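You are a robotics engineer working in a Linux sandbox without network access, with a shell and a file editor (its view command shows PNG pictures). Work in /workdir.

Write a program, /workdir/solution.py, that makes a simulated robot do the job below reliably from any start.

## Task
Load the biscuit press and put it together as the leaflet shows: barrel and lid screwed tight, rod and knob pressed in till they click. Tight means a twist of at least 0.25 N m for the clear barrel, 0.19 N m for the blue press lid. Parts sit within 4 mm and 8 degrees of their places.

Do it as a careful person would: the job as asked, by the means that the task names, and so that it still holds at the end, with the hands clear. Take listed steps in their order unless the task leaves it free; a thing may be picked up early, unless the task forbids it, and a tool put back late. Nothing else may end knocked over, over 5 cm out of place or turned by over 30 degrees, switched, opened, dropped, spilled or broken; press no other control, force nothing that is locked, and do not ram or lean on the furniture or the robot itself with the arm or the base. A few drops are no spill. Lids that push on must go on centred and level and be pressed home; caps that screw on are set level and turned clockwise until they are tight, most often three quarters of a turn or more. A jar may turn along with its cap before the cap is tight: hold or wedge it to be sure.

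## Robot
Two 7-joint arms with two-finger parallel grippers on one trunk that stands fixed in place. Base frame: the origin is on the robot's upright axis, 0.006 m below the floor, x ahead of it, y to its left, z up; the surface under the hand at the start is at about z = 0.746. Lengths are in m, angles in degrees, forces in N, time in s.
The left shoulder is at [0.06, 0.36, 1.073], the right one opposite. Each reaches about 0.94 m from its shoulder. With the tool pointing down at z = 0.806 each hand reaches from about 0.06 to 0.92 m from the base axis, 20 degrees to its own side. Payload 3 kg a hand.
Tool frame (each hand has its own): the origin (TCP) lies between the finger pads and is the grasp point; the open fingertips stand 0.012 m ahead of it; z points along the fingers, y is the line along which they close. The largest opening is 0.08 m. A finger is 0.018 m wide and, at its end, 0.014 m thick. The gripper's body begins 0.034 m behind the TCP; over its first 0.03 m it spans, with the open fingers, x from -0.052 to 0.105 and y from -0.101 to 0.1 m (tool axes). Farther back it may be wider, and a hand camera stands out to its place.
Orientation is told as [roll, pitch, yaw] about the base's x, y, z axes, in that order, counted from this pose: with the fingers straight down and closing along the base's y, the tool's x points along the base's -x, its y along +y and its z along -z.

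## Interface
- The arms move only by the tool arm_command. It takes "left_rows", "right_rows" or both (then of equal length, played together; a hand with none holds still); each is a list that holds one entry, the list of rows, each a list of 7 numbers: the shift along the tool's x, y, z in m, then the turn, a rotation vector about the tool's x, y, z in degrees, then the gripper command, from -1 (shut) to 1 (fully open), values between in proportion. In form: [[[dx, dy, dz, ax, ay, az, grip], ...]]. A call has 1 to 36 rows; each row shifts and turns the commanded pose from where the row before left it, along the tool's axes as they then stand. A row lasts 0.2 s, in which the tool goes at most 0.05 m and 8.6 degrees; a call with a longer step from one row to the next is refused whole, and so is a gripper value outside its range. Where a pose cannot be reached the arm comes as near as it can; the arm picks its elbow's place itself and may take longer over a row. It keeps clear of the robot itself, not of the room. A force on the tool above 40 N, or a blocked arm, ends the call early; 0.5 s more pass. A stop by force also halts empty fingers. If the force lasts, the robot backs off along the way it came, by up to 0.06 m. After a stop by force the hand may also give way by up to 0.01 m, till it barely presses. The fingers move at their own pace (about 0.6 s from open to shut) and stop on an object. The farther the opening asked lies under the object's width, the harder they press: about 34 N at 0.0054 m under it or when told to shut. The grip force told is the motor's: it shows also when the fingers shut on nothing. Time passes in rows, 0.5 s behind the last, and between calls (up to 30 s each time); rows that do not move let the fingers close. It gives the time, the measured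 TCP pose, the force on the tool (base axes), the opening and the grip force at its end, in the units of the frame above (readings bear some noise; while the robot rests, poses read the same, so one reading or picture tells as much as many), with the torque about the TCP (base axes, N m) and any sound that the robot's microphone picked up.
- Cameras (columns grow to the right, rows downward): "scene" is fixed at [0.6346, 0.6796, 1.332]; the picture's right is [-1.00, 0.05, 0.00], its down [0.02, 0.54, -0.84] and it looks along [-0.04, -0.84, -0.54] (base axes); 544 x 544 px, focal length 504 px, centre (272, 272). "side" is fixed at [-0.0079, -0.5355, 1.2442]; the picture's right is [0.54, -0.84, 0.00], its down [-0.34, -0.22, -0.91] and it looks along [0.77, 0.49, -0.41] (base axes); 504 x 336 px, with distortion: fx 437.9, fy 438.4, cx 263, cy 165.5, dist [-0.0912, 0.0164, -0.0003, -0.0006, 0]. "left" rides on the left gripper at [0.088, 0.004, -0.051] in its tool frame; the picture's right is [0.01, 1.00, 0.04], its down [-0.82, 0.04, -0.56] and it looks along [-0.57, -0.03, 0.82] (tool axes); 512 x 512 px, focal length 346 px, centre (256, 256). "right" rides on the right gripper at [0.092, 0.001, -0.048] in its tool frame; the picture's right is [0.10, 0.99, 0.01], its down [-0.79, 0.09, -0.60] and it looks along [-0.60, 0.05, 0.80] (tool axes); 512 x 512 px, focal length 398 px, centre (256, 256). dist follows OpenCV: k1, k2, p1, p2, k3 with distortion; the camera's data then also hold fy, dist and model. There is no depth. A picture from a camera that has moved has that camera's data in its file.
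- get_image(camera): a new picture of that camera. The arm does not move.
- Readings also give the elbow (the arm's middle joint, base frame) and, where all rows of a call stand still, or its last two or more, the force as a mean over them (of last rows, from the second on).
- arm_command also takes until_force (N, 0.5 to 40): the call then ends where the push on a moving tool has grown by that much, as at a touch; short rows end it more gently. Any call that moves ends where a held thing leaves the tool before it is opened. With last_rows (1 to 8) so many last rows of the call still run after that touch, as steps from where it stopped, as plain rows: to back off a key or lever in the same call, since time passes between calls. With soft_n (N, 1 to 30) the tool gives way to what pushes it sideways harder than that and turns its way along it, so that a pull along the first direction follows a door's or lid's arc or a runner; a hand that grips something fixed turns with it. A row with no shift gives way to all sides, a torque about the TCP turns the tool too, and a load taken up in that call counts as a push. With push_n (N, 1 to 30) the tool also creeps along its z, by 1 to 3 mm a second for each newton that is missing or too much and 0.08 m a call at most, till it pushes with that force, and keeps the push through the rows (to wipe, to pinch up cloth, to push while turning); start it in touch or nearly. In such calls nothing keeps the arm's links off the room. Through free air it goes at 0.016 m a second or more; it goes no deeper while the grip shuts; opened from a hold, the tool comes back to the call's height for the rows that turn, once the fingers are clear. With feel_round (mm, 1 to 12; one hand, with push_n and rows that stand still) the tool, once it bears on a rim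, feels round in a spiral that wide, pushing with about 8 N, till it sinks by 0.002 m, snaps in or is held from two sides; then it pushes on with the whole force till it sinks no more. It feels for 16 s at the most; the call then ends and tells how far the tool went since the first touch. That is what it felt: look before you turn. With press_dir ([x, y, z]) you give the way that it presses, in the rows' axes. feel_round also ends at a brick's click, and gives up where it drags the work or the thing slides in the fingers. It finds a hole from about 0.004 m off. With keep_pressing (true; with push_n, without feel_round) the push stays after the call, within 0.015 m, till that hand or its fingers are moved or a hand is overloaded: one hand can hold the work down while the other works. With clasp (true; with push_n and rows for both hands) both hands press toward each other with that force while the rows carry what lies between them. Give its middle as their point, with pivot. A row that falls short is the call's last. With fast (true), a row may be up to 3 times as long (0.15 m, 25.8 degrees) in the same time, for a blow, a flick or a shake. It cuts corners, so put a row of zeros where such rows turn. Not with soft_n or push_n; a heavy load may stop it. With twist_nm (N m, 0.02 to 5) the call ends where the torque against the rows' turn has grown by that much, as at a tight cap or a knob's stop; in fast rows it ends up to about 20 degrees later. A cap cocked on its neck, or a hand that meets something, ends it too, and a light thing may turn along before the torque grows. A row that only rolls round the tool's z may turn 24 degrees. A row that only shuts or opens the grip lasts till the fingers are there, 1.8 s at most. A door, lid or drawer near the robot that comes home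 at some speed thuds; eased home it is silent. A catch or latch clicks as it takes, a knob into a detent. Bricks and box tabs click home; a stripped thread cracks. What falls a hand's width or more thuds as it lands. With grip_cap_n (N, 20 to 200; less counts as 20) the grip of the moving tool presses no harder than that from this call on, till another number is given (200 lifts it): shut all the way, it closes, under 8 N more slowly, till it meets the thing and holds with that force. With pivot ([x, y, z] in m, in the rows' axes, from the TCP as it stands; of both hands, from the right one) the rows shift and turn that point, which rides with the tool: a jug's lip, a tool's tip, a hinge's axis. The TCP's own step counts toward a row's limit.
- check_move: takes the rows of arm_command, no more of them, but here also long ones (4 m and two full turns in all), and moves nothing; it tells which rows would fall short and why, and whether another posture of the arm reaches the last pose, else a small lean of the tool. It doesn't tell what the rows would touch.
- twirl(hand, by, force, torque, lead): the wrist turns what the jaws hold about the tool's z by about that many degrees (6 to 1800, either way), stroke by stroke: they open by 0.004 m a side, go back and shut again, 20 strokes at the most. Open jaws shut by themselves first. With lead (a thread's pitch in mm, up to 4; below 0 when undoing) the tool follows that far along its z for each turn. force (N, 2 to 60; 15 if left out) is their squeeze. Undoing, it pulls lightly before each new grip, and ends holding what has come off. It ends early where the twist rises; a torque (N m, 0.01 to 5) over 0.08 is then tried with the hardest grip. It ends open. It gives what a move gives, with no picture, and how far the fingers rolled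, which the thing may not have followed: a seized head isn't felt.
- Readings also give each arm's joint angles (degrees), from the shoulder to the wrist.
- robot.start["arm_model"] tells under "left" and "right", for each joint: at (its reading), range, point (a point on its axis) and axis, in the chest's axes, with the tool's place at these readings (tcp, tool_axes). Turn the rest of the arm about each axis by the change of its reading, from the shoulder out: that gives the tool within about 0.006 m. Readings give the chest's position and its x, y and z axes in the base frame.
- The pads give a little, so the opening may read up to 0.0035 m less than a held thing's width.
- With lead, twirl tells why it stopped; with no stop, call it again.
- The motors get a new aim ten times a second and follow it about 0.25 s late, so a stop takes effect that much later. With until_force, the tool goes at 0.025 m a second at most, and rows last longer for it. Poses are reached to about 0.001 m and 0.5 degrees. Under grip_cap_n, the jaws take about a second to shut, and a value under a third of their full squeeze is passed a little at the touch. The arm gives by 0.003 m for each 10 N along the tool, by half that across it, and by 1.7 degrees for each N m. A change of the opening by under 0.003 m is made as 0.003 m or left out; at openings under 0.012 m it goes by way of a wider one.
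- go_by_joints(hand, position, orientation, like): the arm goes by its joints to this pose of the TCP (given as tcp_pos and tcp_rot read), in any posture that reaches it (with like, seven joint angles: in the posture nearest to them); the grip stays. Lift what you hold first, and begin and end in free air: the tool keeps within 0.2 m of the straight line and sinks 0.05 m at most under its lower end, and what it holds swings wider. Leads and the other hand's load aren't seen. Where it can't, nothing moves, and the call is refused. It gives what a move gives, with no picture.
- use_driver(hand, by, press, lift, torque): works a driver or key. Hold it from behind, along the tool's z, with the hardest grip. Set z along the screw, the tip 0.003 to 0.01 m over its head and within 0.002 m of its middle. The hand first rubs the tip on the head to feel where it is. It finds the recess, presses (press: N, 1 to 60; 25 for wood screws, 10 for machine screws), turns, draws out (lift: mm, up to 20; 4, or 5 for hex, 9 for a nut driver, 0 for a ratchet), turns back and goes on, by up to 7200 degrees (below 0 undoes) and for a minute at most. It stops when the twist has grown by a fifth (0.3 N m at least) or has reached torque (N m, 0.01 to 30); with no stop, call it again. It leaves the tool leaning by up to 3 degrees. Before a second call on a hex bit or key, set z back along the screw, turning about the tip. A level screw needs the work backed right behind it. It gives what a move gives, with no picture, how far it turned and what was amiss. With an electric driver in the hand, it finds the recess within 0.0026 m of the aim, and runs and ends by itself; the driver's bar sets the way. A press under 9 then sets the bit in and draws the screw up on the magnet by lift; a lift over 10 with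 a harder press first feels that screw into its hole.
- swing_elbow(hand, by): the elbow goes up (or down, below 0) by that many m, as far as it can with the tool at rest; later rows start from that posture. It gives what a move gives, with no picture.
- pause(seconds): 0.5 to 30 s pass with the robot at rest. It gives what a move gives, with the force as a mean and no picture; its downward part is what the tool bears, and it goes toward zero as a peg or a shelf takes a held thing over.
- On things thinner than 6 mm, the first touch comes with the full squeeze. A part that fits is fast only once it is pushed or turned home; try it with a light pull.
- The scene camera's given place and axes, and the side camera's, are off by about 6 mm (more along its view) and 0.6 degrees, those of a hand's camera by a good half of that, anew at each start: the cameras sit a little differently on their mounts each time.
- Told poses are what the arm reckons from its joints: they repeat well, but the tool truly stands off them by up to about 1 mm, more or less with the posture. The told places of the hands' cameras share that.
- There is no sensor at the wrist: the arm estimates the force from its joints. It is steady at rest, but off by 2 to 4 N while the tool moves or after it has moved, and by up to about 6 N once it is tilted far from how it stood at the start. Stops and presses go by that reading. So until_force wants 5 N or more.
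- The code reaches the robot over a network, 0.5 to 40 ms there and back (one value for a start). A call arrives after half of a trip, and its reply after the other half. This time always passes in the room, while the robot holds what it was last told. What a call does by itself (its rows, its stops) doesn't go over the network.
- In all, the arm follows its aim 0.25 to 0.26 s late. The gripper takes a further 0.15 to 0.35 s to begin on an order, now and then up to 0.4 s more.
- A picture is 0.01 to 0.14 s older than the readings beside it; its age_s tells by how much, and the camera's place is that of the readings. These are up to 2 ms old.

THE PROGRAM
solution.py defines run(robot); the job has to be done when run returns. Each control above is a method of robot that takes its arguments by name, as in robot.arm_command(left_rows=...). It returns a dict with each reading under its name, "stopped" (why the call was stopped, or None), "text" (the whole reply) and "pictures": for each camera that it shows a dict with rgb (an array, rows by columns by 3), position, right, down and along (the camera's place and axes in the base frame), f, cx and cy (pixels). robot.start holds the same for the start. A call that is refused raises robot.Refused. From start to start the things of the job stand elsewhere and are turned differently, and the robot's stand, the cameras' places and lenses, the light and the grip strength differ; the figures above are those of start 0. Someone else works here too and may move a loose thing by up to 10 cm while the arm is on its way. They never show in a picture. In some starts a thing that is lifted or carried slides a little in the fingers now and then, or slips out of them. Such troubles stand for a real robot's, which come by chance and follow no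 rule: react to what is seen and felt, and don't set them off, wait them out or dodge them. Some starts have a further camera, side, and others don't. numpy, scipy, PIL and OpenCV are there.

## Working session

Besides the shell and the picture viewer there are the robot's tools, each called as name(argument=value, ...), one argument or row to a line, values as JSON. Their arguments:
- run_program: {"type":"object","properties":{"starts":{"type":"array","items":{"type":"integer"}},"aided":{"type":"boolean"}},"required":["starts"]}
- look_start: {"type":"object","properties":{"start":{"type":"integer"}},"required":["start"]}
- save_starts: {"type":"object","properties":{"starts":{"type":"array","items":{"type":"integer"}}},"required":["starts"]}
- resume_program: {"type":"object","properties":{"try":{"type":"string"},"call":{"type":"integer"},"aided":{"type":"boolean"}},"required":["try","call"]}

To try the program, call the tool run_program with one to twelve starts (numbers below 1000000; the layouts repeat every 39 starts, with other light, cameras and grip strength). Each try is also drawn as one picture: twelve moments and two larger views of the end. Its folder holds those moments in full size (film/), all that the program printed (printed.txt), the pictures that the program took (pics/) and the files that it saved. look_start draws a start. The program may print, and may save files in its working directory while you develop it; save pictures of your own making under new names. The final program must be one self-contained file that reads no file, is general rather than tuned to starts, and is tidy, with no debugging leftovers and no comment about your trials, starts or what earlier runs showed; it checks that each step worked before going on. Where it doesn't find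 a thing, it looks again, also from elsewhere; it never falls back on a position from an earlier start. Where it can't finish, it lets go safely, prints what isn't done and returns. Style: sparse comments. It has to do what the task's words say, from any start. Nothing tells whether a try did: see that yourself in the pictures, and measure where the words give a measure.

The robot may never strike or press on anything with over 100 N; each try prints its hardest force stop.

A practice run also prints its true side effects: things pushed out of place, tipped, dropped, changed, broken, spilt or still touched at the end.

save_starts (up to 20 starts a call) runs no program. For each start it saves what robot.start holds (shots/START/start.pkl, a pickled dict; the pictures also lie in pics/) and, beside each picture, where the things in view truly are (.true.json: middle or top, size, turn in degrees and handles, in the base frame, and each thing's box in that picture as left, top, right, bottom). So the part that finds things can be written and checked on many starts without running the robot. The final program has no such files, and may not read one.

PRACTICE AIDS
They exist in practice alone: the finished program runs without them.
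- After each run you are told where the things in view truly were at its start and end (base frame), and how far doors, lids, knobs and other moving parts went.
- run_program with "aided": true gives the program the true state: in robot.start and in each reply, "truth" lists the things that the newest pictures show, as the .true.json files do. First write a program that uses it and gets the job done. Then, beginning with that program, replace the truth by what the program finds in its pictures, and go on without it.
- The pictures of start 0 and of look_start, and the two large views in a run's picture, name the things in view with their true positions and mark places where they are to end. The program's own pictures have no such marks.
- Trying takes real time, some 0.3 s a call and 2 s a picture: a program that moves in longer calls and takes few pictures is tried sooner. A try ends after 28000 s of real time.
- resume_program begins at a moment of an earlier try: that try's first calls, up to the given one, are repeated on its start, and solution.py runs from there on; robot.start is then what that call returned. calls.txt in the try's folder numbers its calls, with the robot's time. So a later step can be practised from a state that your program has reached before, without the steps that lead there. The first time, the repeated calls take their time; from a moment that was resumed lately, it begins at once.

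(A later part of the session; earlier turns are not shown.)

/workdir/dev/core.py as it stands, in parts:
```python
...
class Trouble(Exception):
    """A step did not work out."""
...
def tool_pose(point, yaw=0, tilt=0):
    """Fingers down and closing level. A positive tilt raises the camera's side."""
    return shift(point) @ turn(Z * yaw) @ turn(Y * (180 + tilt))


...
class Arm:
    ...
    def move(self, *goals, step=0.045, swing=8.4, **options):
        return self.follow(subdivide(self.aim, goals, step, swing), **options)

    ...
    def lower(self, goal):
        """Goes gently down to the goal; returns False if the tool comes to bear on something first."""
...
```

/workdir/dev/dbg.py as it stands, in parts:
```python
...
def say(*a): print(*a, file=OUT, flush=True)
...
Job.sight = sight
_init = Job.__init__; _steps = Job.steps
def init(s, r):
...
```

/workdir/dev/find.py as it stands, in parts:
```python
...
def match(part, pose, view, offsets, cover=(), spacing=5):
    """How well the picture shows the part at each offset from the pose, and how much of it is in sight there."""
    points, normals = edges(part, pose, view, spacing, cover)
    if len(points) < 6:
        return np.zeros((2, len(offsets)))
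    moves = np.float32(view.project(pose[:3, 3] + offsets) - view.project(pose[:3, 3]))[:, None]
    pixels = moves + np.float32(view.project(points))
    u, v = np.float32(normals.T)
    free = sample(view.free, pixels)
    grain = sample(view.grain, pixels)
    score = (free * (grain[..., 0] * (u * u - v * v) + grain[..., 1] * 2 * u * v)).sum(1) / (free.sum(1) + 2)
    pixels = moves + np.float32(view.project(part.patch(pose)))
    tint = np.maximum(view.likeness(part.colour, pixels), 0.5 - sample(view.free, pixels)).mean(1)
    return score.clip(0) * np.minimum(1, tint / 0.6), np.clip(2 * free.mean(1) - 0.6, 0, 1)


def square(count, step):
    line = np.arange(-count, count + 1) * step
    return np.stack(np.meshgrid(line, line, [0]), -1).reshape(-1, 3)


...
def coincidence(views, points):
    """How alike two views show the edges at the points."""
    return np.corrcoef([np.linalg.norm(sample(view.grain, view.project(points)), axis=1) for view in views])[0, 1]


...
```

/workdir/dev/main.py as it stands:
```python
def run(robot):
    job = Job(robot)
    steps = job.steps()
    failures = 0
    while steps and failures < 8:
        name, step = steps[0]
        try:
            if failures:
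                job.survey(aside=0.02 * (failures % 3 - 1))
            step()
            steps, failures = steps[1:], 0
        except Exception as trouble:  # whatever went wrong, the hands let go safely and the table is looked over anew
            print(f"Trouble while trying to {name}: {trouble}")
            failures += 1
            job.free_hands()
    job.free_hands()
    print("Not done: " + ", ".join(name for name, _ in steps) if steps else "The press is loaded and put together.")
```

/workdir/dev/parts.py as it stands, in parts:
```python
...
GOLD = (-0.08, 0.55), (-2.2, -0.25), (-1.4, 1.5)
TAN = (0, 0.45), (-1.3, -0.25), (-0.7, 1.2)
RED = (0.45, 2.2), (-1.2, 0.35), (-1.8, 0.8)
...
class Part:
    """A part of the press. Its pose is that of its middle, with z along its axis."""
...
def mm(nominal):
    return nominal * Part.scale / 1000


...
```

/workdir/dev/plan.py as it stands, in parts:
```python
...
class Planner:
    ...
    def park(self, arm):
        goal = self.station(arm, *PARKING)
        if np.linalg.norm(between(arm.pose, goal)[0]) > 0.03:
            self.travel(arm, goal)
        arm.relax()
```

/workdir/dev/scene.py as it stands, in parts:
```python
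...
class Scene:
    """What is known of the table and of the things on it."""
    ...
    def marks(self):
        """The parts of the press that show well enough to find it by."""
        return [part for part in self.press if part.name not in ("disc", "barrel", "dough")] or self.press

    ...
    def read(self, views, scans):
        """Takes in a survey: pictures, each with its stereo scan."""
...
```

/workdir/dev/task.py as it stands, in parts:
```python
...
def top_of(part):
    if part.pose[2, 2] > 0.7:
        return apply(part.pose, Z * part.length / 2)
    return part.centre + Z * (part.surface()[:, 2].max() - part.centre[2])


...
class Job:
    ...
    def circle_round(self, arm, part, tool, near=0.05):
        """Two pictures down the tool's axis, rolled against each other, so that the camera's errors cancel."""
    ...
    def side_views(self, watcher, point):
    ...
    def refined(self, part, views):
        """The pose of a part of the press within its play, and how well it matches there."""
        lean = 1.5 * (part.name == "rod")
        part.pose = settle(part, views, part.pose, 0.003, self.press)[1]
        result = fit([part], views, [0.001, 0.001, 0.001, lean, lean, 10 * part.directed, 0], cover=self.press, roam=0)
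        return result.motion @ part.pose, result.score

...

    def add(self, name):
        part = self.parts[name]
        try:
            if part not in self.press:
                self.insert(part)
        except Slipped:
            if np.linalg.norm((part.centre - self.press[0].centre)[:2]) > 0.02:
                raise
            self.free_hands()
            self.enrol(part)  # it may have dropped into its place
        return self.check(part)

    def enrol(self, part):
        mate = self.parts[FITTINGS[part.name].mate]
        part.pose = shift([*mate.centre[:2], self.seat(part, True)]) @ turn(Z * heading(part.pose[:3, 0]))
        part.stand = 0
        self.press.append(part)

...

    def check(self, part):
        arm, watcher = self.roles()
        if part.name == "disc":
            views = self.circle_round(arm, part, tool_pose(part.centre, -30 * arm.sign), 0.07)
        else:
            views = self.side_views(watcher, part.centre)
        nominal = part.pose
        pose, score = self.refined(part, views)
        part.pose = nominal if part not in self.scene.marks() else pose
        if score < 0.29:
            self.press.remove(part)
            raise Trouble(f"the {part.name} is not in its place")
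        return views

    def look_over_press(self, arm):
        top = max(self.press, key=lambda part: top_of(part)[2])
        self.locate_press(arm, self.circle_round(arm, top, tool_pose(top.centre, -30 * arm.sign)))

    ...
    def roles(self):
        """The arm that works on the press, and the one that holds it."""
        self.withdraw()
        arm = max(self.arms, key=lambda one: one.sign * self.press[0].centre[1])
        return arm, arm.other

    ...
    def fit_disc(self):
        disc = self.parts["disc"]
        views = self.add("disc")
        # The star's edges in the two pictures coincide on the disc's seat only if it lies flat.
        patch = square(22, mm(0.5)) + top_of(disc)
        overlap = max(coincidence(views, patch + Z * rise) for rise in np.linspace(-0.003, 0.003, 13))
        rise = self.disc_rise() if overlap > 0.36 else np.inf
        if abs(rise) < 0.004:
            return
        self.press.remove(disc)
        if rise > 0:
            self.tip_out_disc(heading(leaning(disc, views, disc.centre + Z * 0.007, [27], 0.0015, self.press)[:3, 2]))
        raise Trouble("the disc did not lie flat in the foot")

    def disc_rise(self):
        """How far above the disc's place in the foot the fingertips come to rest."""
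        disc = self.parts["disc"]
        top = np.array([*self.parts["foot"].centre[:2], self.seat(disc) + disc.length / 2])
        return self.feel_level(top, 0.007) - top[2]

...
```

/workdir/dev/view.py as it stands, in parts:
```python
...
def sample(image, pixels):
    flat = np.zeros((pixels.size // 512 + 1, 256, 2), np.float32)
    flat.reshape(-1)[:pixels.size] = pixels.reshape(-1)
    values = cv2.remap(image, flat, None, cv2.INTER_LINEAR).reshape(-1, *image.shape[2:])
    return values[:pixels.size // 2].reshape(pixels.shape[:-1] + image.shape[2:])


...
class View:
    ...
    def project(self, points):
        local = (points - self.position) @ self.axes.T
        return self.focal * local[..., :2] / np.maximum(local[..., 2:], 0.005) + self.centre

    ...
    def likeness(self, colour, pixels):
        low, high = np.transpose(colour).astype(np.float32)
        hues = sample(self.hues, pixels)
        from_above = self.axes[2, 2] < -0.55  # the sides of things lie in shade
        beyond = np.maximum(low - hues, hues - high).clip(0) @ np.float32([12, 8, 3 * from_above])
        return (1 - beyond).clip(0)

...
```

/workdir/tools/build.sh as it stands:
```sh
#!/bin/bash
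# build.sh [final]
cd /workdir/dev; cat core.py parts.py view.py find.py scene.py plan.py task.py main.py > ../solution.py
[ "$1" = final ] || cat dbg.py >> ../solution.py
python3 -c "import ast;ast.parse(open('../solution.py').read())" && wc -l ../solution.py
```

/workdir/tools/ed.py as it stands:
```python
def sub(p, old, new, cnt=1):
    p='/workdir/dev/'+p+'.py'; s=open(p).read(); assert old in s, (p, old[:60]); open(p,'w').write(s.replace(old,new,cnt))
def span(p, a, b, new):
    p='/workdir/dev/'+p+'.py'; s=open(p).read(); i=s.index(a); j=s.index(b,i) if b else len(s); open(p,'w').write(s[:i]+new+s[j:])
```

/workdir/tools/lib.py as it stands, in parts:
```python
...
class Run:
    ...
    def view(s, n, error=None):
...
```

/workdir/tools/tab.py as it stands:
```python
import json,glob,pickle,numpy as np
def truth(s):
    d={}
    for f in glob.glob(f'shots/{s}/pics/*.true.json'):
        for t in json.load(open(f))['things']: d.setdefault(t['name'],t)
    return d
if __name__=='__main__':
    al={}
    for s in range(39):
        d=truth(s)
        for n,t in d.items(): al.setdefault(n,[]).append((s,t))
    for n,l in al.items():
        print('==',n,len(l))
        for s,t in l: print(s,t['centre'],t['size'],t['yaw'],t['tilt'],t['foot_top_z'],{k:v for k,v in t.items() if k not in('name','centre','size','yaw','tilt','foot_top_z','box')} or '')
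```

```bash
cd /workdir; cat > tools/checks.py <<'E'
import glob,re,collections,sys
import numpy as np
S=collections.defaultdict(list)
for f in sorted(glob.glob('runs/0[5-9]*/trace.txt')+glob.glob('runs/1*/trace.txt')):
    L=open(f).read().split('\n')
    for i,l in enumerate(L):
        m=re.match(r'  fit refined (\w+) .*score ([\d.]+) ([\d.]+)',l)
        if m and not any('sight' in x.lower() for x in L[i+1:i+3]): S[m[1]].append((float(m[2]),f.split('/')[1].replace('start','')))
for k,v in S.items():
    v.sort(); print(k,len(v),v[:5],'med',v[len(v)//2][0])
E
python3 tools/checks.py; cat > /tmp/a.py <<'E'
exec(open('/workdir/tools/lib.py').read())
r=Run('077_start5017'); vs=[r.view(347),r.view(350)]; e=vs[0].e; Part.scale=e['k']
s=Scene(); d=s.parts['disc']; d.pose=e['poses']['disc']
patch = square(22, mm(0.5)) + top_of(d)
print(max(coincidence(vs, patch + Z * rise) for rise in np.linspace(-0.003, 0.003, 13)))
Image.fromarray(np.hstack([v.picture['rgb'] for v in vs])).resize((800,400)).save('/tmp/a.png')
E
python3 -W ignore /tmp/a.py
```

```text
disc 64 [(0.23, '077_5017'), (0.43, '062_179'), (0.47, '057_159'), (0.48, '075_207'), (0.51, '050_156')] med 0.71
rod 55 [(0.02, '063_184'), (0.05, '063_184'), (0.08, '063_188'), (0.3, '075_206'), (0.35, '070_184')] med 0.42
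barrel 55 [(0.33, '075_206'), (0.41, '070_192'), (0.42, '062_172'), (0.43, '059_167'), (0.43, '063_184')] med 0.53
dough 53 [(0.0, '063_183'), (0.0, '063_189'), (0.26, '063_188'), (0.35, '075_206'), (0.36, '053_154')] med 0.58
piston 51 [(0.21, '063_188'), (0.45, '075_206'), (0.46, '075_199'), (0.48, '062_172'), (0.5, '063_187')] med 0.59
lid 54 [(0.16, '053_154'), (0.56, '063_187'), (0.56, '075_206'), (0.57, '063_183'), (0.57, '070_195')] med 0.63
collar 46 [(0.58, '063_185'), (0.58, '070_197'), (0.6, '075_201'), (0.6, '075_206'), (0.61, '053_161')] med 0.64
handle 45 [(0.48, '075_206'), (0.52, '062_172'), (0.52, '075_199'), (0.53, '070_184'), (0.55, '063_185')] med 0.58
knob 90 [(0.46, '070_194'), (0.47, '070_194'), (0.49, '070_198'), (0.51, '059_169'), (0.51, '062_174')] med 0.56
0.886408679218631
```

View /tmp/a.png

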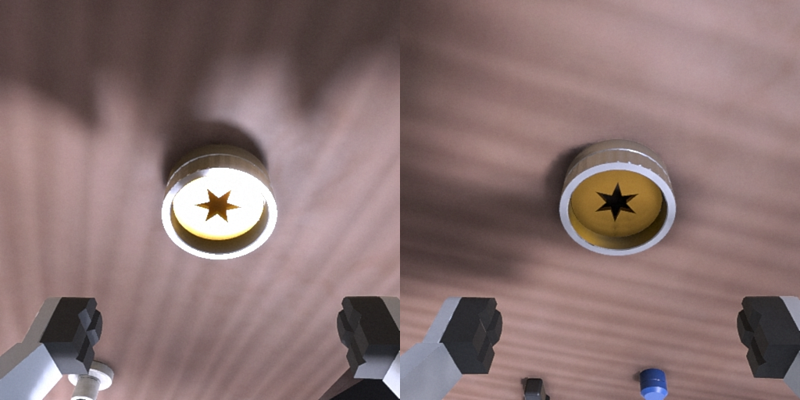

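```bash
cd /workdir; cat > /tmp/e.py <<'E'
exec(open('/workdir/tools/ed.py').read())
sub('parts','''TAN = (0, 0.45)''','''GLARE = (-0.2, 0.2), (-0.4, 0.2), (0.3, 2.5)
TAN = (0, 0.45)''')
sub('find','''    tint = np.maximum(view.likeness(part.colour, pixels), 0.5 - sample(view.free, pixels)).mean(1)
    return score.clip(0) * np.minimum(1, tint / 0.6),''','''    tint = np.maximum(view.likeness(part.colour, pixels), 0.5 - sample(view.free, pixels))
    if part.colour is GOLD:
        tint = np.maximum(tint, 0.5 * view.likeness(GLARE, pixels))
    return score.clip(0) * np.minimum(1, tint.mean(1) / 0.6),''')
sub('task','''    def add(self, name):
        part = self.parts[name]
        try:
''','''    def add(self, name):
        self.put_in(self.parts[name])
        self.check(self.parts[name])

    def put_in(self, part):
        try:
''')
sub('task','''            self.enrol(part)  # it may have dropped into its place
        return self.check(part)
''','''            self.enrol(part)  # it may have dropped into its place
''')
span('task','    def check(self, part):','    def look_over_press','''    def check(self, part):
        watcher, nominal = self.roles()[1], part.pose
        for arm in (watcher, watcher.other):
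            self.plan.park(arm.other)
            views = self.side_views(arm, part.centre)
            nominal = part.pose
            pose, score = self.refined(part, views)
            part.pose = pose if part in self.scene.marks() and score > 0.29 else nominal
            if score > 0.29:
                return
        self.press.remove(part)
        raise Trouble(f"the {part.name} is not in its place")

''')
sub('task','''        watcher, nominal = self.roles()[1], part.pose
        for arm in (watcher, watcher.other):
''','''        for arm in self.roles()[::-1]:
''')
sub('task','''        views = self.add("disc")
''','''        self.put_in(disc)
        arm = self.roles()[0]
        views = self.circle_round(arm, disc, tool_pose(disc.centre, -30 * arm.sign), 0.07)
''')
sub('main','failures < 8','failures < 14')
E
python3 /tmp/e.py; cat tools/ed.py; grep -n "def check" -A14 dev/task.py; cat >> /tmp/a.py <<'E'
f=s.parts['foot']; f.pose=e['poses']['foot']
print([match(d,d.pose,v,square(2,0.0005),[f,d])[0].max() for v in vs], sample(vs[0].hues, vs[0].project(d.patch(d.pose))).mean(0))
E
python3 -W ignore /tmp/a.py
```

```text
def sub(p, old, new, cnt=1):
    p='/workdir/dev/'+p+'.py'; s=open(p).read(); assert old in s, (p, old[:60]); open(p,'w').write(s.replace(old,new,cnt))
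def span(p, a, b, new):
    p='/workdir/dev/'+p+'.py'; s=open(p).read(); i=s.index(a); j=s.index(b,i) if b else len(s); open(p,'w').write(s[:i]+new+s[j:])
571:    def check(self, part):
572-        for arm in self.roles()[::-1]:
573-            self.plan.park(arm.other)
574-            views = self.side_views(arm, part.centre)
575-            nominal = part.pose
576-            pose, score = self.refined(part, views)
577-            part.pose = pose if part in self.scene.marks() and score > 0.29 else nominal
578-            if score > 0.29:
579-                return
580-        self.press.remove(part)
581-        raise Trouble(f"the {part.name} is not in its place")
582-
583-    def look_over_press(self, arm):
584-        top = max(self.press, key=lambda part: top_of(part)[2])
585-        self.locate_press(arm, self.circle_round(arm, top, tool_pose(top.centre, -30 * arm.sign)))
0.886408679218631
[np.float32(0.6646905), np.float32(0.76117283)] [-0.0001  0.0003  0.645 ]
```

```bash
cd /workdir; cat > /tmp/e.py <<'E'
exec(open('/workdir/tools/ed.py').read())
span('task','    def check(self, part):','        self.press.remove(part)\n        raise Trouble(f"the {part.name} is not in its place")','''    def check(self, part):
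        """Looks whether the part is in its place; in doubt, the other hand looks too."""
        for arm, needed in zip(self.roles()[::-1], (0.29, 0.25)):
            self.plan.park(arm.other)
            views = self.side_views(arm, part.centre)
            nominal = part.pose
            pose, score = self.refined(part, views)
            part.pose = pose if score > needed and part in self.scene.marks() else nominal
            if score > needed:
                return
            if score < 0.12:
                break
''')
E
python3 /tmp/e.py; cat tools/mock.py | cut -c1-200; cat tools/dryfit.py | cut -c1-200
```

```text
"""Kinematic dry run of the planner on the true layouts."""
import pickle,sys,time,traceback; sys.path.insert(0,'tools')
from tab import truth
for f in 'core parts view find scene plan task main'.split(): exec(compile(open(f'dev/{f}.py').read(),f'dev/{f}.py','exec'))
cv2.setNumThreads(1)
class Mock:
    def __init__(s,st):
        s.start=st; s.r={k:v for k,v in st.items() if k not in('pictures',)}; s.r['stopped']=None; s.t=0; s.calls=0; s.pics=0; s.w={}
        s.p={h:tool_pose(st[h+'_tcp_pos']) for h in('left','right')}
    def get_image(s,camera): s.pics+=1; return s.start
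    def arm_command(s,**a):
        h='left' if 'left_rows' in a else 'right'; s.calls+=1; s.t+=.5
        assert 1<=len(a[h+'_rows'][0])<=36
        for r in a[h+'_rows'][0]:
            assert np.linalg.norm(r[:3])<=.05 and np.linalg.norm(r[3:6])<=(24 if np.abs(r[:5]).max()<1e-6 else 8.6),r
            s.p[h]=s.p[h]@shift(r[:3])@turn(r[3:6]); s.t+=.2
        s.r=dict(s.r); s.r[h+'_tcp_pos']=s.p[h][:3,3]; s.r[h+'_tcp_rot']=Rotation.from_matrix((s.p[h]@turn(Y*180))[:3,:3]).as_euler('xyz',degrees=True)
        s.r[h+'_gripper_width']=max((r[6]+1)*.04,s.w.get(h,0)); s.r[h+'_finger_force']=5; s.r['heard']='snap'
        if (r[6]+1)*.04>s.w.get(h,0)+.009: s.w[h]=0
        return s.r
def short(n): return 'dough' if 'dough' in n else n.split()[-1]
stereo=lambda *a: None
def read(S,*a):
    S.table=zt; Part.scale=k; pts=[np.zeros((0,3))]
    for n,t in TT.items():
        if short(n) in SHAPES and 'biscuit' not in n:
            S.parts[short(n)].pose=shift(t['centre'])@turn(Z*t['yaw'])@(turn(Y*90) if short(n)=='barrel' else np.eye(4)); continue
        a,b,c=t['size']; g=np.stack(np.meshgrid(np.arange(-a/2,a/2+.004,.007),np.arange(-b/2,b/2+.004,.007),[0.]),-1).reshape(-1,3); P=shift([*t['centre'][:2],0])@turn(Z*t['yaw'])
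        g[:,2]=t['foot_top_z'][1]-zt
        if 'leaflet' in n: g[:,2]=np.minimum(c,(g[:,1]*np.sign(P[0,1])+b/2)*1.96)
        if max(a,b)<.6: pts.append(apply(P,g))
    S.clutter=np.concatenate(pts); C=np.array([t['centre'] for t in TT.values()]); nn=min(circle(np.arange(-18,19.)),key=lambda n:np.ptp(C@n)); S.bare=(S.CELLS@nn>(C@nn).min()-.2)&(abs(S.CELLS[:,1])<.
Scene.read=read
Arm.relax=lambda s:None
fit=lambda *a,**k: Fit(np.eye(4),0,np.zeros(6),1,1)
fit_either_way=lambda part,*a,**k: (part.pose,fit())
settle=lambda part,views,pose,*a,**k: (1,pose)
_l=Arm.lower
def lower(a,goal):
    who=traceback.extract_stack()[-2]
    if who.name=='try_lid': goal=raised(goal,.008 if '0.006' in who.line else .005 if st%4<2 else .011)
    return _l(a,goal)
Arm.lower=lower
Job.touch_table=lambda s,spot:None
Job.fit_disc=lambda s:(s.add('disc'),s.disc_rise())
_v=Planner.watch
def vantage(s,arm,point,bearing):
    _v(s,arm,point,bearing); t=arm.pose; e=apply(t,arm.eye)-point; sw=round((heading(e)-bearing+180)%360-180); r=round(100*np.hypot(*e[:2])); sl=round(np.degrees(np.arctan2(e[2],np.hypot(*e[:2])))); o
Planner.watch=vantage
_g=Job.grip
def grip(s,arm,part,width=None,gently=False): M.w[arm.side]=mm(width or FITTINGS[part.name].width); return _g(s,arm,part,width)
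Job.grip=grip
def screw(s,arm,part,middle,span,turned=0,holder=None):
    r=s.plan.room(arm,[turn(Z*a,part.centre)@middle for a in np.linspace(-span/2,span/2,9)],OPEN,s.press)[0]; out.append(f'screw{r.min()*1000:.0f}'); arm.move(turn(Z*-span/2,part.centre)@middle); grip
Job.screw=screw
_p=Job.pick
def pick(s,part,*a):
    arm=_p(s,part,*a); t=np.degrees(np.arcsin(-arm.pose[2,0]*-1)); r=s.plan.room(arm,raised(arm.pose,-.03),arm.width+.008,[part])[0][0]
    out.append(f"{part.name[:3]}{arm.side[0].upper()}{'' if abs(t)<1 else round(t)}"+(f'({r*1000:.0f})' if r<.004 else '')); return arm
Job.pick=pick
_t=Planner.travel
def travel(s,arm,goal,opening=None):
    try: _t(s,arm,goal,opening)
    except Cramped:
        e=lambda p:np.round([*p[:3,3]*1000,*Rotation.from_matrix((p@turn(Y*180))[:3,:3]).as_euler('xyz',degrees=True)]).astype(int)
        print('   ',st,arm.side,e(arm.pose),e(goal),''.join('!' if r<-.5 else 'x' if r<=0 else '.' for r in s.room(arm,[arm.pose,*s.route(arm,goal,max(arm.pose[2,3],goal[2,3])+.15,True,.15)],max(arm.w
Planner.travel=travel
for st in map(int,sys.argv[1:]):
    TT=truth(st); zt=TT['press foot']['foot_top_z'][0] if 'press foot' in TT else TT['blue press lid']['foot_top_z'][0]; k=TT['clear barrel']['size'][2]/.1
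    M=Mock(pickle.load(open(f'shots/{st}/start.pkl','rb'))); job=Job(M); out=[]; t0=time.time()
    for name,step in job.steps():
        try: step()
        except Trouble as e: out.append(f'FAIL[{name}: {e} @{[f.name for f in traceback.extract_tb(e.__traceback__)][-4:-1]}]'); break
    print(st,np.round(job.parts["foot"].centre[:2],2),*out,f'| {M.t:.0f}s {M.calls}c {M.pics}p cpu{time.time()-t0:.0f}',flush=True)
import sys,re,glob
for f in sorted(g for a in sys.argv[1:] for g in glob.glob(f'/workdir/runs/{a}/trace.txt')):
    L=open(f).read(); k=re.search(r'END t \d+ k (\S+)',L)
    for blk in re.findall(r'try_lid/trim.*?(?:steadied/jaws|TROUBLE)',L,re.S):
        rows=[(m[1],float(m[2]),m[0]) for m in re.finditer(r'\. \d+ (\S+) [lr] \d+ \d+ \[\S+ \S+ (\S+)\].*',blk)]
        try: i=[r[0] for r in rows].index('try_lid/nudge')
        except ValueError: continue
        rim=rows[i-1][1]; low=[r[1] for r in rows[i:] if r[0].startswith('lower')]
        if not low: continue
        fe=[r for r in rows if 'feel_in' in r[0]]
        print(f.split('/')[-2].replace('start',''),k and k[1][:4],'%.1f'%(rim-low[-1]),*['f%.1f'%(rim-r[1]) for r in fe],'u%d'%(sum(r[0]=='unscrew/jaws' for r in rows)//2),end=' | ')
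```

```bash
cd /workdir; python3 - <<'E'
s=open('tools/mock.py').read()
a=s.index("_l=Arm.lower"); b=s.index("Job.touch_table")
s=s[:a]+"""def try_on(s,arm,entry): arm.move(entry); return .005 if st%4<2 else .011
Job.try_on=try_on
clear_fits=lambda *a:[]
"""+s[b:]
s=s.replace("(s.add('disc'),s.disc_rise())","(s.put_in(s.parts['disc']),s.disc_rise())")
open('tools/mock.py','w').write(s)
s=open('dev/dbg.py').read()
if 'TRYON' not in s:
    s=s.replace("_init = Job.__init__","""_try_on = Job.try_on
def try_on(s, arm, entry):
    n = N[0]; r = _try_on(s, arm, entry); say('  TRYON %.1f calls %d' % (r * 1e3, N[0] - n)); return r
Job.try_on = try_on
_init = Job.__init__""")
open('dev/dbg.py','w').write(s)
E
timeout 550 python3 -W ignore tools/mock.py 3 16 2>&1 | cut -c1-300; bash tools/build.sh; ls resume.txt; df -h /workdir | tail -1; du -sh runs
```

```text
    3 left [ 749  261  789    0  -15 -150] [ 583    2  794    0   75 -120] ...............................................xxx
    3 left [ 459 -245  783    0   43 -150] [ 502 -212  788    0   43   90] ..................................................................xx
    3 left [ 459 -245  783    0   43 -150] [ 502 -212  788    0   43   90] ..................................................................xx
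    3 right [614 -74 792   0   0 -15] [563 -59 797   0   0  75] ...................................xx
    3 right [ 835 -232  783    0    0    0] [554 -81 788   0   0  75] .....................................xxx
    3 left [782  82 777   0   0 -27] [562  12 782   0   0   0] ........................................xxx
    3 right [ 807 -333  781    0    0    0] [ 539 -102  786    0    0   75] ...........................................xxx
3 [ 0.45 -0.02] fooR disL <r28> <r25> <e33> barL-15(4) lidR-20(2) lidL43 <> <> <> barR-32 barR45 barR <s12r28> <> <e33> <> <> <s-12> screw25 screw7 douL <r28> <r25> <> <s12> <> <s-12> pisR(4) <r28> <> <> <> <> <> rodL <r28> <r25> <> <> <> <> lidL43 <> <> <> <> <> <> screw9 colR(4) <r28> <> <> <> <> 
    16 left [ 623 -189  790    0   43 -165] [578 -81 795   0  43 105] ....................................................................xx
    16 left [ 623 -189  790    0   43 -165] [578 -81 795   0  43 105] ....................................................................xx
    16 right [751  -4 799   0   0   0] [591 -25 804   0   0  75] .........................................xx
    16 left [818 127 790   0   0  15] [580  12 795   0   0 -75] ........................................xxx
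    16 left [845 197 787   0 -10  15] [573  25 792   0 -10 -75] ..............................................xxx
16 [ 0.47 -0.04] fooL disL <r28> <r28> <e33> barL-25 lidL43 <> <> <> barL <r28> <r28> <e33> <> <> <e33> screw25 screw9 douL <r28> <r28> <> <> <> <s-12> pisR <r25> <> <> <> <> <> rodL <r28> <r28> <> <> <> <> lidL43 <> <> <> <> <> <> screw8 colL <r28> <> <> <> <> <> hanL20 <r25> <> <r28> <> <> <> knoL
2291 ../solution.py
/dev/vda        252G   15G   67G  18% /
13G	runsls: cannot access 'resume.txt': No such file or directory
```

run_program(
  starts=[209,210,211,212,213,214,215,216,217,218],
  aided=true,
)

```text
start 209: the program ran to its end; ended at 1568 s after 1013 calls; force stops 0; side effects: none; picture: runs/094_start209/film.png
truly, at the start (base frame, m): press foot middle [0.704, -0.217, 0.745], turned -61.0 degrees; star disc middle [0.591, 0.107, 0.765], turned 107.0 degrees; chilled dough log middle [0.751, 0.146, 0.773], turned 96.0 degrees; white piston middle [0.545, -0.291, 0.747], turned 150.0 degrees; red dosing collar middle [0.854, 0.001, 0.742], turned -76.0 degrees; black cross handle middle [0.673, -0.046, 0.741], turned 119.0 degrees; clear barrel middle [0.748, 0.031, 0.757], turned 139.0 degrees; piston rod middle [0.598, 0.039, 0.783], turned 178.0 degrees; blue press lid middle [0.579, -0.146, 0.746], turned 108.0 degrees; blue end knob middle [0.635, -0.053, 0.742], turned 141.0 degrees; parts holder middle [0.596, 0.079, 0.748], turned -87.0 degrees; biscuit fence middle [0.766, 0.262, 0.758], turned -104.0 degrees; biscuit chimney middle [0.685, 0.388, 0.753], turned -69.0 degrees; red lollipop middle [0.82, 0.228, 0.773], turned -104.0 degrees; biscuit fence middle [0.79, 0.359, 0.758], turned -104.0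 degrees; biscuit rack middle [0.807, 0.303, 0.742], turned -104.0 degrees
truly, at the end (base frame, m): press foot middle [0.449, -0.016, 0.745], turned -90.0 degrees; star disc middle [0.45, -0.016, 0.746], turned 48.0 degrees; chilled dough log middle [0.449, -0.014, 0.788], turned 18.0 degrees; white piston middle [0.449, -0.016, 0.842], turned -141.0 degrees; red dosing collar middle [0.449, -0.015, 0.873], turned -2.0 degrees; black cross handle middle [0.449, -0.015, 0.914], turned -179.0 degrees; clear barrel middle [0.449, -0.016, 0.798], turned -96.0 degrees; piston rod middle [0.449, -0.016, 0.886], turned 95.0 degrees; blue press lid middle [0.449, -0.016, 0.851], turned -26.0 degrees; blue end knob middle [0.449, -0.016, 0.932], turned 157.0 degrees; biscuit chimney middle [0.685, 0.388, 0.753], turned -69.0 degrees
The press is loaded and put together.

start 210: the program ran to its end; ended at 1588 s after 1006 calls; force stops 0; side effects: none; picture: runs/094_start210/film.png
truly, at the start (base frame, m): press foot middle [0.611, -0.283, 0.754], turned 94.0 degrees; star disc middle [0.616, -0.045, 0.775], turned 113.0 degrees; chilled dough log middle [0.846, -0.263, 0.783], turned 75.0 degrees; white piston middle [0.774, -0.423, 0.756], turned -173.0 degrees; red dosing collar middle [0.828, -0.081, 0.75], turned 134.0 degrees; black cross handle middle [0.83, -0.526, 0.749], turned 66.0 degrees; clear barrel middle [0.83, -0.183, 0.766], turned 11.0 degrees; piston rod middle [0.608, -0.121, 0.794], turned 100.0 degrees; blue press lid middle [0.596, -0.37, 0.755], turned 72.0 degrees; blue end knob middle [0.745, -0.205, 0.751], turned -4.0 degrees; parts holder middle [0.609, -0.079, 0.757], turned -92.0 degrees; biscuit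 chimney middle [0.759, 0.252, 0.76], turned -92.0 degrees; biscuit fence middle [0.896, 0.117, 0.764], turned -67.0 degrees; biscuit fence middle [0.86, 0.203, 0.764], turned -67.0 degrees; red lollipop middle [0.955, 0.121, 0.778], turned -67.0 degrees; biscuit rack middle [0.904, 0.171, 0.749], turned -67.0 degrees
truly, at the end (base frame, m): press foot middle [0.488, 0.026, 0.754], turned 31.0 degrees; star disc middle [0.489, 0.026, 0.755], turned 87.0 degrees; chilled dough log middle [0.488, 0.024, 0.799], turned 144.0 degrees; white piston middle [0.488, 0.027, 0.856], turned -111.0 degrees; red dosing collar middle [0.488, 0.026, 0.889], turned -152.0 degrees; black cross handle middle [0.488, 0.026, 0.932], turned 0.0 degrees; clear barrel middle [0.488, 0.026, 0.81], turned -57.0 degrees; piston rod middle [0.488, 0.027, 0.903], turned 164.0 degrees; blue press lid middle [0.488, 0.026, 0.866], turned -139.0 degrees; blue end knob middle [0.488, 0.026, 0.951], turned 64.0 degrees
The press is loaded and put together.

start 211: the program ran to its end; ended at 1717 s after 1149 calls; force stops 0; side effects: none; picture: runs/094_start211/film.png
truly, at the start (base frame, m): press foot middle [0.724, 0.113, 0.751], turned -169.0 degrees; star disc middle [0.715, 0.332, 0.771], turned 99.0 degrees; chilled dough log middle [0.577, 0.252, 0.779], turned 159.0 degrees; white piston middle [0.751, -0.004, 0.753], turned 1.0 degrees; red dosing collar middle [0.818, 0.127, 0.748], turned 150.0 degrees; black cross handle middle [0.611, -0.076, 0.746], turned 46.0 degrees; clear barrel middle [0.62, 0.064, 0.763], turned 179.0 degrees; piston rod middle [0.71, 0.259, 0.789], turned 79.0 degrees; blue press lid middle [0.625, -0.228, 0.752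], turned -152.0 degrees; blue end knob middle [0.846, 0.197, 0.748], turned 145.0 degrees; parts holder middle [0.711, 0.299, 0.754], turned -92.0 degrees; biscuit chimney middle [0.73, 0.545, 0.757], turned -101.0 degrees
truly, at the end (base frame, m): press foot middle [0.453, -0.016, 0.751], turned -170.0 degrees; star disc middle [0.452, -0.016, 0.752], turned -22.0 degrees; chilled dough log middle [0.453, -0.015, 0.794], turned 75.0 degrees; white piston middle [0.453, -0.016, 0.849], turned 67.0 degrees; red dosing collar middle [0.452, -0.016, 0.88], turned 61.0 degrees; black cross handle middle [0.452, -0.016, 0.922], turned 179.0 degrees; clear barrel middle [0.453, -0.016, 0.804], turned 31.0 degrees; piston rod middle [0.453, -0.016, 0.893], turned -5.0 degrees; blue press lid middle [0.453, -0.016, 0.858], turned 132.0 degrees; blue end knob middle [0.453, -0.016, 0.94], turned 56.0 degrees
The press is loaded and put together.

start 212: the program ran to its end; ended at 1492 s after 966 calls; force stops 0; side effects: none; picture: runs/094_start212/film.png
truly, at the start (base frame, m): press foot middle [0.873, -0.077, 0.747], turned 97.0 degrees; star disc middle [0.617, 0.025, 0.768], turned 27.0 degrees; chilled dough log middle [0.731, 0.141, 0.776], turned 56.0 degrees; white piston middle [0.681, -0.121, 0.749], turned 18.0 degrees; red dosing collar middle [0.762, -0.09, 0.743], turned -145.0 degrees; black cross handle middle [0.77, -0.203, 0.742], turned 159.0 degrees; clear barrel middle [0.777, 0.021, 0.759], turned -173.0 degrees; piston rod middle [0.572, -0.04, 0.787], turned 170.0 degrees; blue press lid middle [0.602, -0.299, 0.748], turned 155.0 degrees; blue end knob middle [0.709, -0.081, 0.744], turned 17.0 degrees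; biscuit chimney middle [0.754, 0.329, 0.752], turned -101.0 degrees; biscuit fence middle [0.847, 0.185, 0.758], turned -104.0 degrees; biscuit fence middle [0.871, 0.278, 0.758], turned -104.0 degrees; red lollipop middle [0.898, 0.152, 0.772], turned -104.0 degrees; parts holder middle [0.596, -0.005, 0.75], turned -124.0 degrees; biscuit rack middle [0.887, 0.224, 0.743], turned -104.0 degrees
truly, at the end (base frame, m): press foot middle [0.455, -0.094, 0.747], turned 167.0 degrees; star disc middle [0.455, -0.094, 0.748], turned -82.0 degrees; chilled dough log middle [0.453, -0.094, 0.792], turned -24.0 degrees; white piston middle [0.454, -0.094, 0.849], turned 24.0 degrees; red dosing collar middle [0.455, -0.094, 0.882], turned -70.0 degrees; black cross handle middle [0.455, -0.094, 0.925], turned 179.0 degrees; clear barrel middle [0.455, -0.094, 0.802], turned 5.0 degrees; piston rod middle [0.455, -0.094, 0.895], turned -171.0 degrees; blue press lid middle [0.455, -0.094, 0.858], turned 179.0 degrees; blue end knob middle [0.455, -0.094, 0.944], turned 89.0 degrees
The press is loaded and put together.

start 213: the program ran to its end; ended at 1445 s after 945 calls; force stops 0; side effects: none; picture: runs/094_start213/film.png
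truly, at the start (base frame, m): press foot middle [0.73, 0.106, 0.754], turned -175.0 degrees; star disc middle [0.61, 0.172, 0.775], turned -75.0 degrees; chilled dough log middle [0.714, -0.074, 0.782], turned -170.0 degrees; white piston middle [0.511, -0.267, 0.755], turned -16.0 degrees; red dosing collar middle [0.538, -0.071, 0.75], turned -104.0 degrees; black cross handle middle [0.718, -0.008, 0.749], turned -9.0 degrees; clear barrel middle [0.475, -0.056, 0.766], turned 99.0 degrees; piston rod middle [0.59, 0.095, 0.793], turned -140.0 degrees; blue press lid middle [0.523, -0.151, 0.754], turned -172.0 degrees; blue end knob middle [0.407, 0.095, 0.75], turned -59.0 degrees; parts holder middle [0.599, 0.136, 0.757], turned -102.0 degrees; biscuit chimney middle [0.556, 0.386, 0.761], turned -100.0 degrees; press leaflet middle [0.911, -0.099, 0.884], turned -97.0 degrees; biscuit fence middle [0.709, 0.375, 0.764], turned -54.0 degrees; biscuit fence middle [0.765, 0.298, 0.764], turned -54.0 degrees; red lollipop middle [0.822, 0.316, 0.778], turned -54.0 degrees
truly, at the end (base frame, m): press foot middle [0.467, 0.158, 0.754], turned -170.0 degrees; star disc middle [0.467, 0.158, 0.755], turned -175.0 degrees; chilled dough log middle [0.468, 0.158, 0.798], turned -96.0 degrees; white piston middle [0.468, 0.158, 0.855], turned 57.0 degrees; red dosing collar middle [0.467, 0.158, 0.887], turned -25.0 degrees; black cross handle middle [0.467, 0.158, 0.93], turned -1.0 degrees; clear barrel middle [0.467, 0.158, 0.809], turned -64.0 degrees; piston rod middle [0.468, 0.158, 0.901], turned 143.0 degrees; blue press lid middle [0.467, 0.158, 0.864], turned 64.0 degrees; blue end knob middle [0.468, 0.158, 0.949], turned 106.0 degrees; biscuit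 chimney middle [0.556, 0.386, 0.761], turned -100.0 degrees; biscuit fence middle [0.709, 0.375, 0.764], turned -54.0 degrees; biscuit tree middle [0.74, 0.43, 0.779], turned -54.0 degrees
The press is loaded and put together.

start 214: the program ran to its end; ended at 1765 s after 1246 calls; force stops 0; side effects: none; picture: runs/094_start214/film.png
truly, at the start (base frame, m): press foot middle [0.527, -0.035, 0.754], turned 162.0 degrees; star disc middle [0.581, 0.317, 0.775], turned -86.0 degrees; chilled dough log middle [0.785, 0.398, 0.783], turned -100.0 degrees; white piston middle [0.491, 0.08, 0.756], turned 116.0 degrees; red dosing collar middle [0.57, 0.157, 0.751], turned 107.0 degrees; black cross handle middle [0.798, 0.183, 0.75], turned -116.0 degrees; clear barrel middle [0.783, 0.005, 0.766], turned 25.0 degrees; piston rod middle [0.591, 0.247, 0.793], turned -146.0 degrees; blue press lid middle [0.666, -0.17, 0.755], turned 56.0 degrees; blue end knob middle [0.706, 0.124, 0.751], turned -29.0 degrees; parts holder middle [0.582, 0.287, 0.757], turned -78.0 degrees; red lollipop middle [0.75, 0.484, 0.779], turned -78.0 degrees; biscuit chimney middle [0.6, 0.511, 0.76], turned -118.0 degrees; biscuit fence middle [0.692, 0.49, 0.765], turned -78.0 degrees; biscuit tree middle [0.736, 0.55, 0.78], turned -78.0 degrees; biscuit rack middle [0.709, 0.542, 0.75], turned -78.0 degrees
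truly, at the end (base frame, m): press foot middle [0.439, 0.006, 0.754], turned 121.0 degrees; star disc middle [0.44, 0.006, 0.755], turned 99.0 degrees; chilled dough log middle [0.44, 0.005, 0.798], turned -162.0 degrees; white piston middle [0.438, 0.006, 0.854], turned 115.0 degrees; red dosing collar middle [0.438, 0.006, 0.886], turned 135.0 degrees; black cross handle middle [0.438, 0.006, 0.928], turned -166.0 degrees; clear barrel middle [0.439, 0.006, 0.808], turned 77.0 degrees; piston rod middle [0.438, 0.006, 0.899], turned 137.0 degrees; blue press lid middle [0.439, 0.006, 0.863], turned 174.0 degrees; blue end knob middle [0.438, 0.006, 0.946], turned -20.0 degrees; biscuit chimney middle [0.6, 0.511, 0.76], turned -118.0 degrees; parts holder middle [0.582, 0.287, 0.757], turned -78.0 degrees; biscuit fence middle [0.692, 0.49, 0.765], turned -78.0 degrees; biscuit fence middle [0.672, 0.582, 0.765], turned -78.0 degrees; red lollipop middle [0.75, 0.484, 0.779], turned -78.0 degrees
Trouble while trying to screw in the barrel: the barrel slipped out of the fingers
Trouble while trying to click on the knob: the knob slipped out of the fingers
The press is loaded and put together.

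start 215: the program ran to its end; ended at 1470 s after 1005 calls; force stops 0; side effects: none; picture: runs/094_start215/film.png
truly, at the start (base frame, m): press foot middle [0.803, -0.152, 0.76], turned 177.0 degrees; star disc middle [0.518, 0.12, 0.78], turned -135.0 degrees; chilled dough log middle [0.58, -0.12, 0.788], turned -175.0 degrees; white piston middle [0.779, -0.323, 0.761], turned -60.0 degrees; red dosing collar middle [0.819, 0.026, 0.756], turned -90.0 degrees; black cross handle middle [0.721, -0.046, 0.755], turned 136.0 degrees; clear barrel middle [0.681, 0.167, 0.771], turned 130.0 degrees; piston rod middle [0.507, 0.047, 0.798], turned 118.0 degrees; blue press lid middle [0.623, -0.045, 0.76], turned -141.0 degrees; blue end knob middle [0.663, -0.091, 0.756], turned 157.0 degrees; parts holder middle [0.515, 0.087, 0.763], turned -102.0 degrees; biscuit chimney middle [0.586, 0.429, 0.766], turned -129.0 degrees; biscuit fence middle [0.746, 0.321, 0.771], turned -82.0 degrees; red lollipop middle [0.806, 0.31, 0.786], turned -82.0 degrees; biscuit fence middle [0.732, 0.418, 0.771], turned -82.0 degrees; biscuit rack middle [0.768, 0.374, 0.755], turned -82.0 degrees
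truly, at the end (base frame, m): press foot middle [0.43, -0.066, 0.76], turned 152.0 degrees; star disc middle [0.429, -0.066, 0.761], turned 79.0 degrees; chilled dough log middle [0.43, -0.067, 0.803], turned -123.0 degrees; white piston middle [0.429, -0.066, 0.859], turned 10.0 degrees; red dosing collar middle [0.43, -0.066, 0.891], turned -164.0 degrees; black cross handle middle [0.429, -0.066, 0.934], turned 179.0 degrees; clear barrel middle [0.43, -0.066, 0.814], turned -136.0 degrees; piston rod middle [0.429, -0.066, 0.905], turned 40.0 degrees; blue press lid middle [0.43, -0.066, 0.869], turned -86.0 degrees; blue end knob middle [0.429, -0.066, 0.952], turned -128.0 degrees; biscuit chimney middle [0.586, 0.429, 0.766], turned -129.0 degrees; biscuit fence middle [0.732, 0.418, 0.771], turned -82.0 degrees
The press is loaded and put together.

start 216: the program ran to its end; ended at 1604 s after 1708 calls; force stops 0; side effects: none; picture: runs/094_start216/film.png
truly, at the start (base frame, m): press foot middle [0.816, -0.078, 0.746], turned 21.0 degrees; star disc middle [0.583, -0.031, 0.765], turned -74.0 degrees; chilled dough log middle [0.749, -0.008, 0.772], turned -40.0 degrees; white piston middle [0.69, -0.486, 0.747], turned -96.0 degrees; red dosing collar middle [0.62, -0.334, 0.743], turned 111.0 degrees; black cross handle middle [0.483, -0.388, 0.742], turned -98.0 degrees; clear barrel middle [0.693, -0.22, 0.757], turned 16.0 degrees; piston rod middle [0.556, -0.098, 0.782], turned -169.0 degrees; blue press lid middle [0.528, -0.452, 0.746], turned -6.0 degrees; blue end knob middle [0.587, -0.255, 0.743], turned -39.0 degrees; parts holder middle [0.569, -0.062, 0.749], turned -110.0 degrees; biscuit fence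 middle [0.778, 0.086, 0.757], turned -83.0 degrees; biscuit fence middle [0.767, 0.179, 0.757], turned -83.0 degrees; red lollipop middle [0.836, 0.074, 0.771], turned -83.0 degrees; biscuit chimney middle [0.704, 0.298, 0.752], turned -106.0 degrees; biscuit rack middle [0.801, 0.136, 0.742], turned -83.0 degrees
truly, at the end (base frame, m): press foot middle [0.432, -0.001, 0.746], turned 21.0 degrees; star disc middle [0.477, -0.01, 0.748], turned -46.0 degrees; chilled dough log middle [0.494, -0.249, 0.772], turned -40.0 degrees; white piston middle [0.69, -0.486, 0.747], turned -96.0 degrees; red dosing collar middle [0.62, -0.334, 0.743], turned 111.0 degrees; black cross handle middle [0.483, -0.388, 0.742], turned -98.0 degrees; clear barrel middle [0.693, -0.22, 0.757], turned 16.0 degrees; piston rod middle [0.556, -0.098, 0.782], turned -169.0 degrees; blue press lid middle [0.528, -0.452, 0.746], turned -6.0 degrees; blue end knob middle [0.587, -0.255, 0.743], turned -39.0 degrees
Trouble while trying to lay in the star disc: the disc slipped out of the fingers
Trouble while trying to lay in the star disc: the disc is not where it was seen
Trouble while trying to lay in the star disc: the disc is not where it was seen
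Trouble while trying to lay in the star disc: the disc cannot be taken
Trouble while trying to lay in the star disc: the disc is not where it was seen
Trouble while trying to lay in the star disc: the disc is not where it was seen
Trouble while trying to lay in the star disc: the disc is not where it was seen
Trouble while trying to lay in the star disc: the disc is not where it was seen
Trouble while trying to lay in the star disc: the disc is not where it was seen
Trouble while trying to lay in the star disc: the disc is not to be seen
Trouble while trying to lay in the star disc: the disc is not where it was seen
Trouble while trying to lay in the star disc: the disc is not where it was seen
Trouble while trying to lay in the star disc: the disc is not to be seen
Trouble while trying to lay in the star disc: the disc is not where it was seen
Not done: lay in the star disc, screw in the barrel, load the dough, put in the piston, click in the rod, screw on the lid, slip on the collar, slip on the handle, click on the knob

start 217: the program ran to its end; ended at 1473 s after 953 calls; force stops 0; side effects: none; picture: runs/094_start217/film.png
truly, at the start (base frame, m): press foot middle [0.838, -0.244, 0.76], turned 78.0 degrees; star disc middle [0.645, 0.269, 0.78], turned -74.0 degrees; chilled dough log middle [0.9, 0.205, 0.787], turned -77.0 degrees; white piston middle [0.754, 0.16, 0.762], turned -67.0 degrees; red dosing collar middle [0.706, -0.089, 0.757], turned 146.0 degrees; black cross handle middle [0.604, -0.078, 0.756], turned 156.0 degrees; clear barrel middle [0.684, 0.081, 0.772], turned -163.0 degrees; piston rod middle [0.676, 0.209, 0.797], turned -38.0 degrees; blue press lid middle [0.799, -0.055, 0.761], turned 177.0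 degrees; blue end knob middle [0.839, 0.067, 0.757], turned 141.0 degrees; parts holder middle [0.655, 0.243, 0.763], turned -58.0 degrees; biscuit chimney middle [0.664, 0.463, 0.768], turned -118.0 degrees; biscuit fence middle [0.746, 0.427, 0.772], turned -74.0 degrees; red lollipop middle [0.806, 0.424, 0.786], turned -74.0 degrees
truly, at the end (base frame, m): press foot middle [0.489, -0.003, 0.76], turned 35.0 degrees; star disc middle [0.489, -0.003, 0.761], turned -177.0 degrees; chilled dough log middle [0.489, -0.004, 0.802], turned -164.0 degrees; white piston middle [0.49, -0.003, 0.855], turned -75.0 degrees; red dosing collar middle [0.49, -0.003, 0.885], turned -151.0 degrees; black cross handle middle [0.49, -0.003, 0.925], turned 7.0 degrees; clear barrel middle [0.489, -0.003, 0.812], turned 63.0 degrees; piston rod middle [0.49, -0.003, 0.898], turned -117.0 degrees; blue press lid middle [0.489, -0.003, 0.864], turned -65.0 degrees; blue end knob middle [0.49, -0.003, 0.943], turned 67.0 degrees; biscuit chimney middle [0.664, 0.463, 0.768], turned -118.0 degrees; parts holder middle [0.655, 0.243, 0.763], turned -58.0 degrees; biscuit fence middle [0.72, 0.519, 0.772], turned -74.0 degrees; biscuit fence middle [0.746, 0.427, 0.772], turned -74.0 degrees
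The press is loaded and put together.

start 218: the program ran to its end; ended at 1455 s after 955 calls; force stops 0; side effects: none; picture: runs/094_start218/film.png
truly, at the start (base frame, m): press foot middle [0.732, 0.354, 0.751], turned 85.0 degrees; star disc middle [0.656, 0.322, 0.77], turned -73.0 degrees; chilled dough log middle [0.74, 0.481, 0.777], turned -7.0 degrees; white piston middle [0.757, 0.26, 0.752], turned -78.0 degrees; red dosing collar middle [0.619, -0.107, 0.748], turned -52.0 degrees; black cross handle middle [0.755, 0.013, 0.747], turned 29.0 degrees; clear barrel middle [0.554, 0.121, 0.762], turned 10.0 degrees; piston rod middle [0.68, 0.258, 0.786], turned 35.0 degrees; blue press lid middle [0.778, 0.127, 0.752], turned -140.0 degrees; blue end knob middle [0.804, 0.191, 0.748], turned 73.0 degrees; parts holder middle [0.668, 0.294, 0.754], turned -71.0 degrees; biscuit fence middle [0.664, 0.586, 0.764], turned -74.0 degrees; red lollipop middle [0.726, 0.583, 0.779], turned -74.0 degrees; biscuit chimney middle [0.538, 0.639, 0.757], turned -118.0 degrees; biscuit rack middle [0.679, 0.642, 0.748], turned -74.0 degrees; biscuit tree middle [0.707, 0.651, 0.78], turned -74.0 degrees
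truly, at the end (base frame, m): press foot middle [0.482, -0.024, 0.751], turned 69.0 degrees; star disc middle [0.482, -0.024, 0.752], turned 121.0 degrees; chilled dough log middle [0.482, -0.022, 0.791], turned -111.0 degrees; white piston middle [0.481, -0.024, 0.842], turned 26.0 degrees; red dosing collar middle [0.482, -0.023, 0.871], turned -66.0 degrees; black cross handle middle [0.481, -0.024, 0.909], turned -1.0 degrees; clear barrel middle [0.482, -0.024, 0.8], turned 172.0 degrees; piston rod middle [0.481, -0.024, 0.883], turned -58.0 degrees; blue press lid middle [0.482, -0.024, 0.85], turned -20.0 degrees; blue end knob middle [0.481, -0.024, 0.926], turned -2.0 degrees; biscuit chimney middle [0.538, 0.639, 0.757], turned -118.0 degrees; biscuit fence middle [0.664, 0.586, 0.764], turned -74.0 degrees; parts holder middle [0.668, 0.294, 0.754], turned -71.0 degrees; red lollipop middle [0.726, 0.583, 0.779], turned -74.0 degrees
The press is loaded and put together.
```

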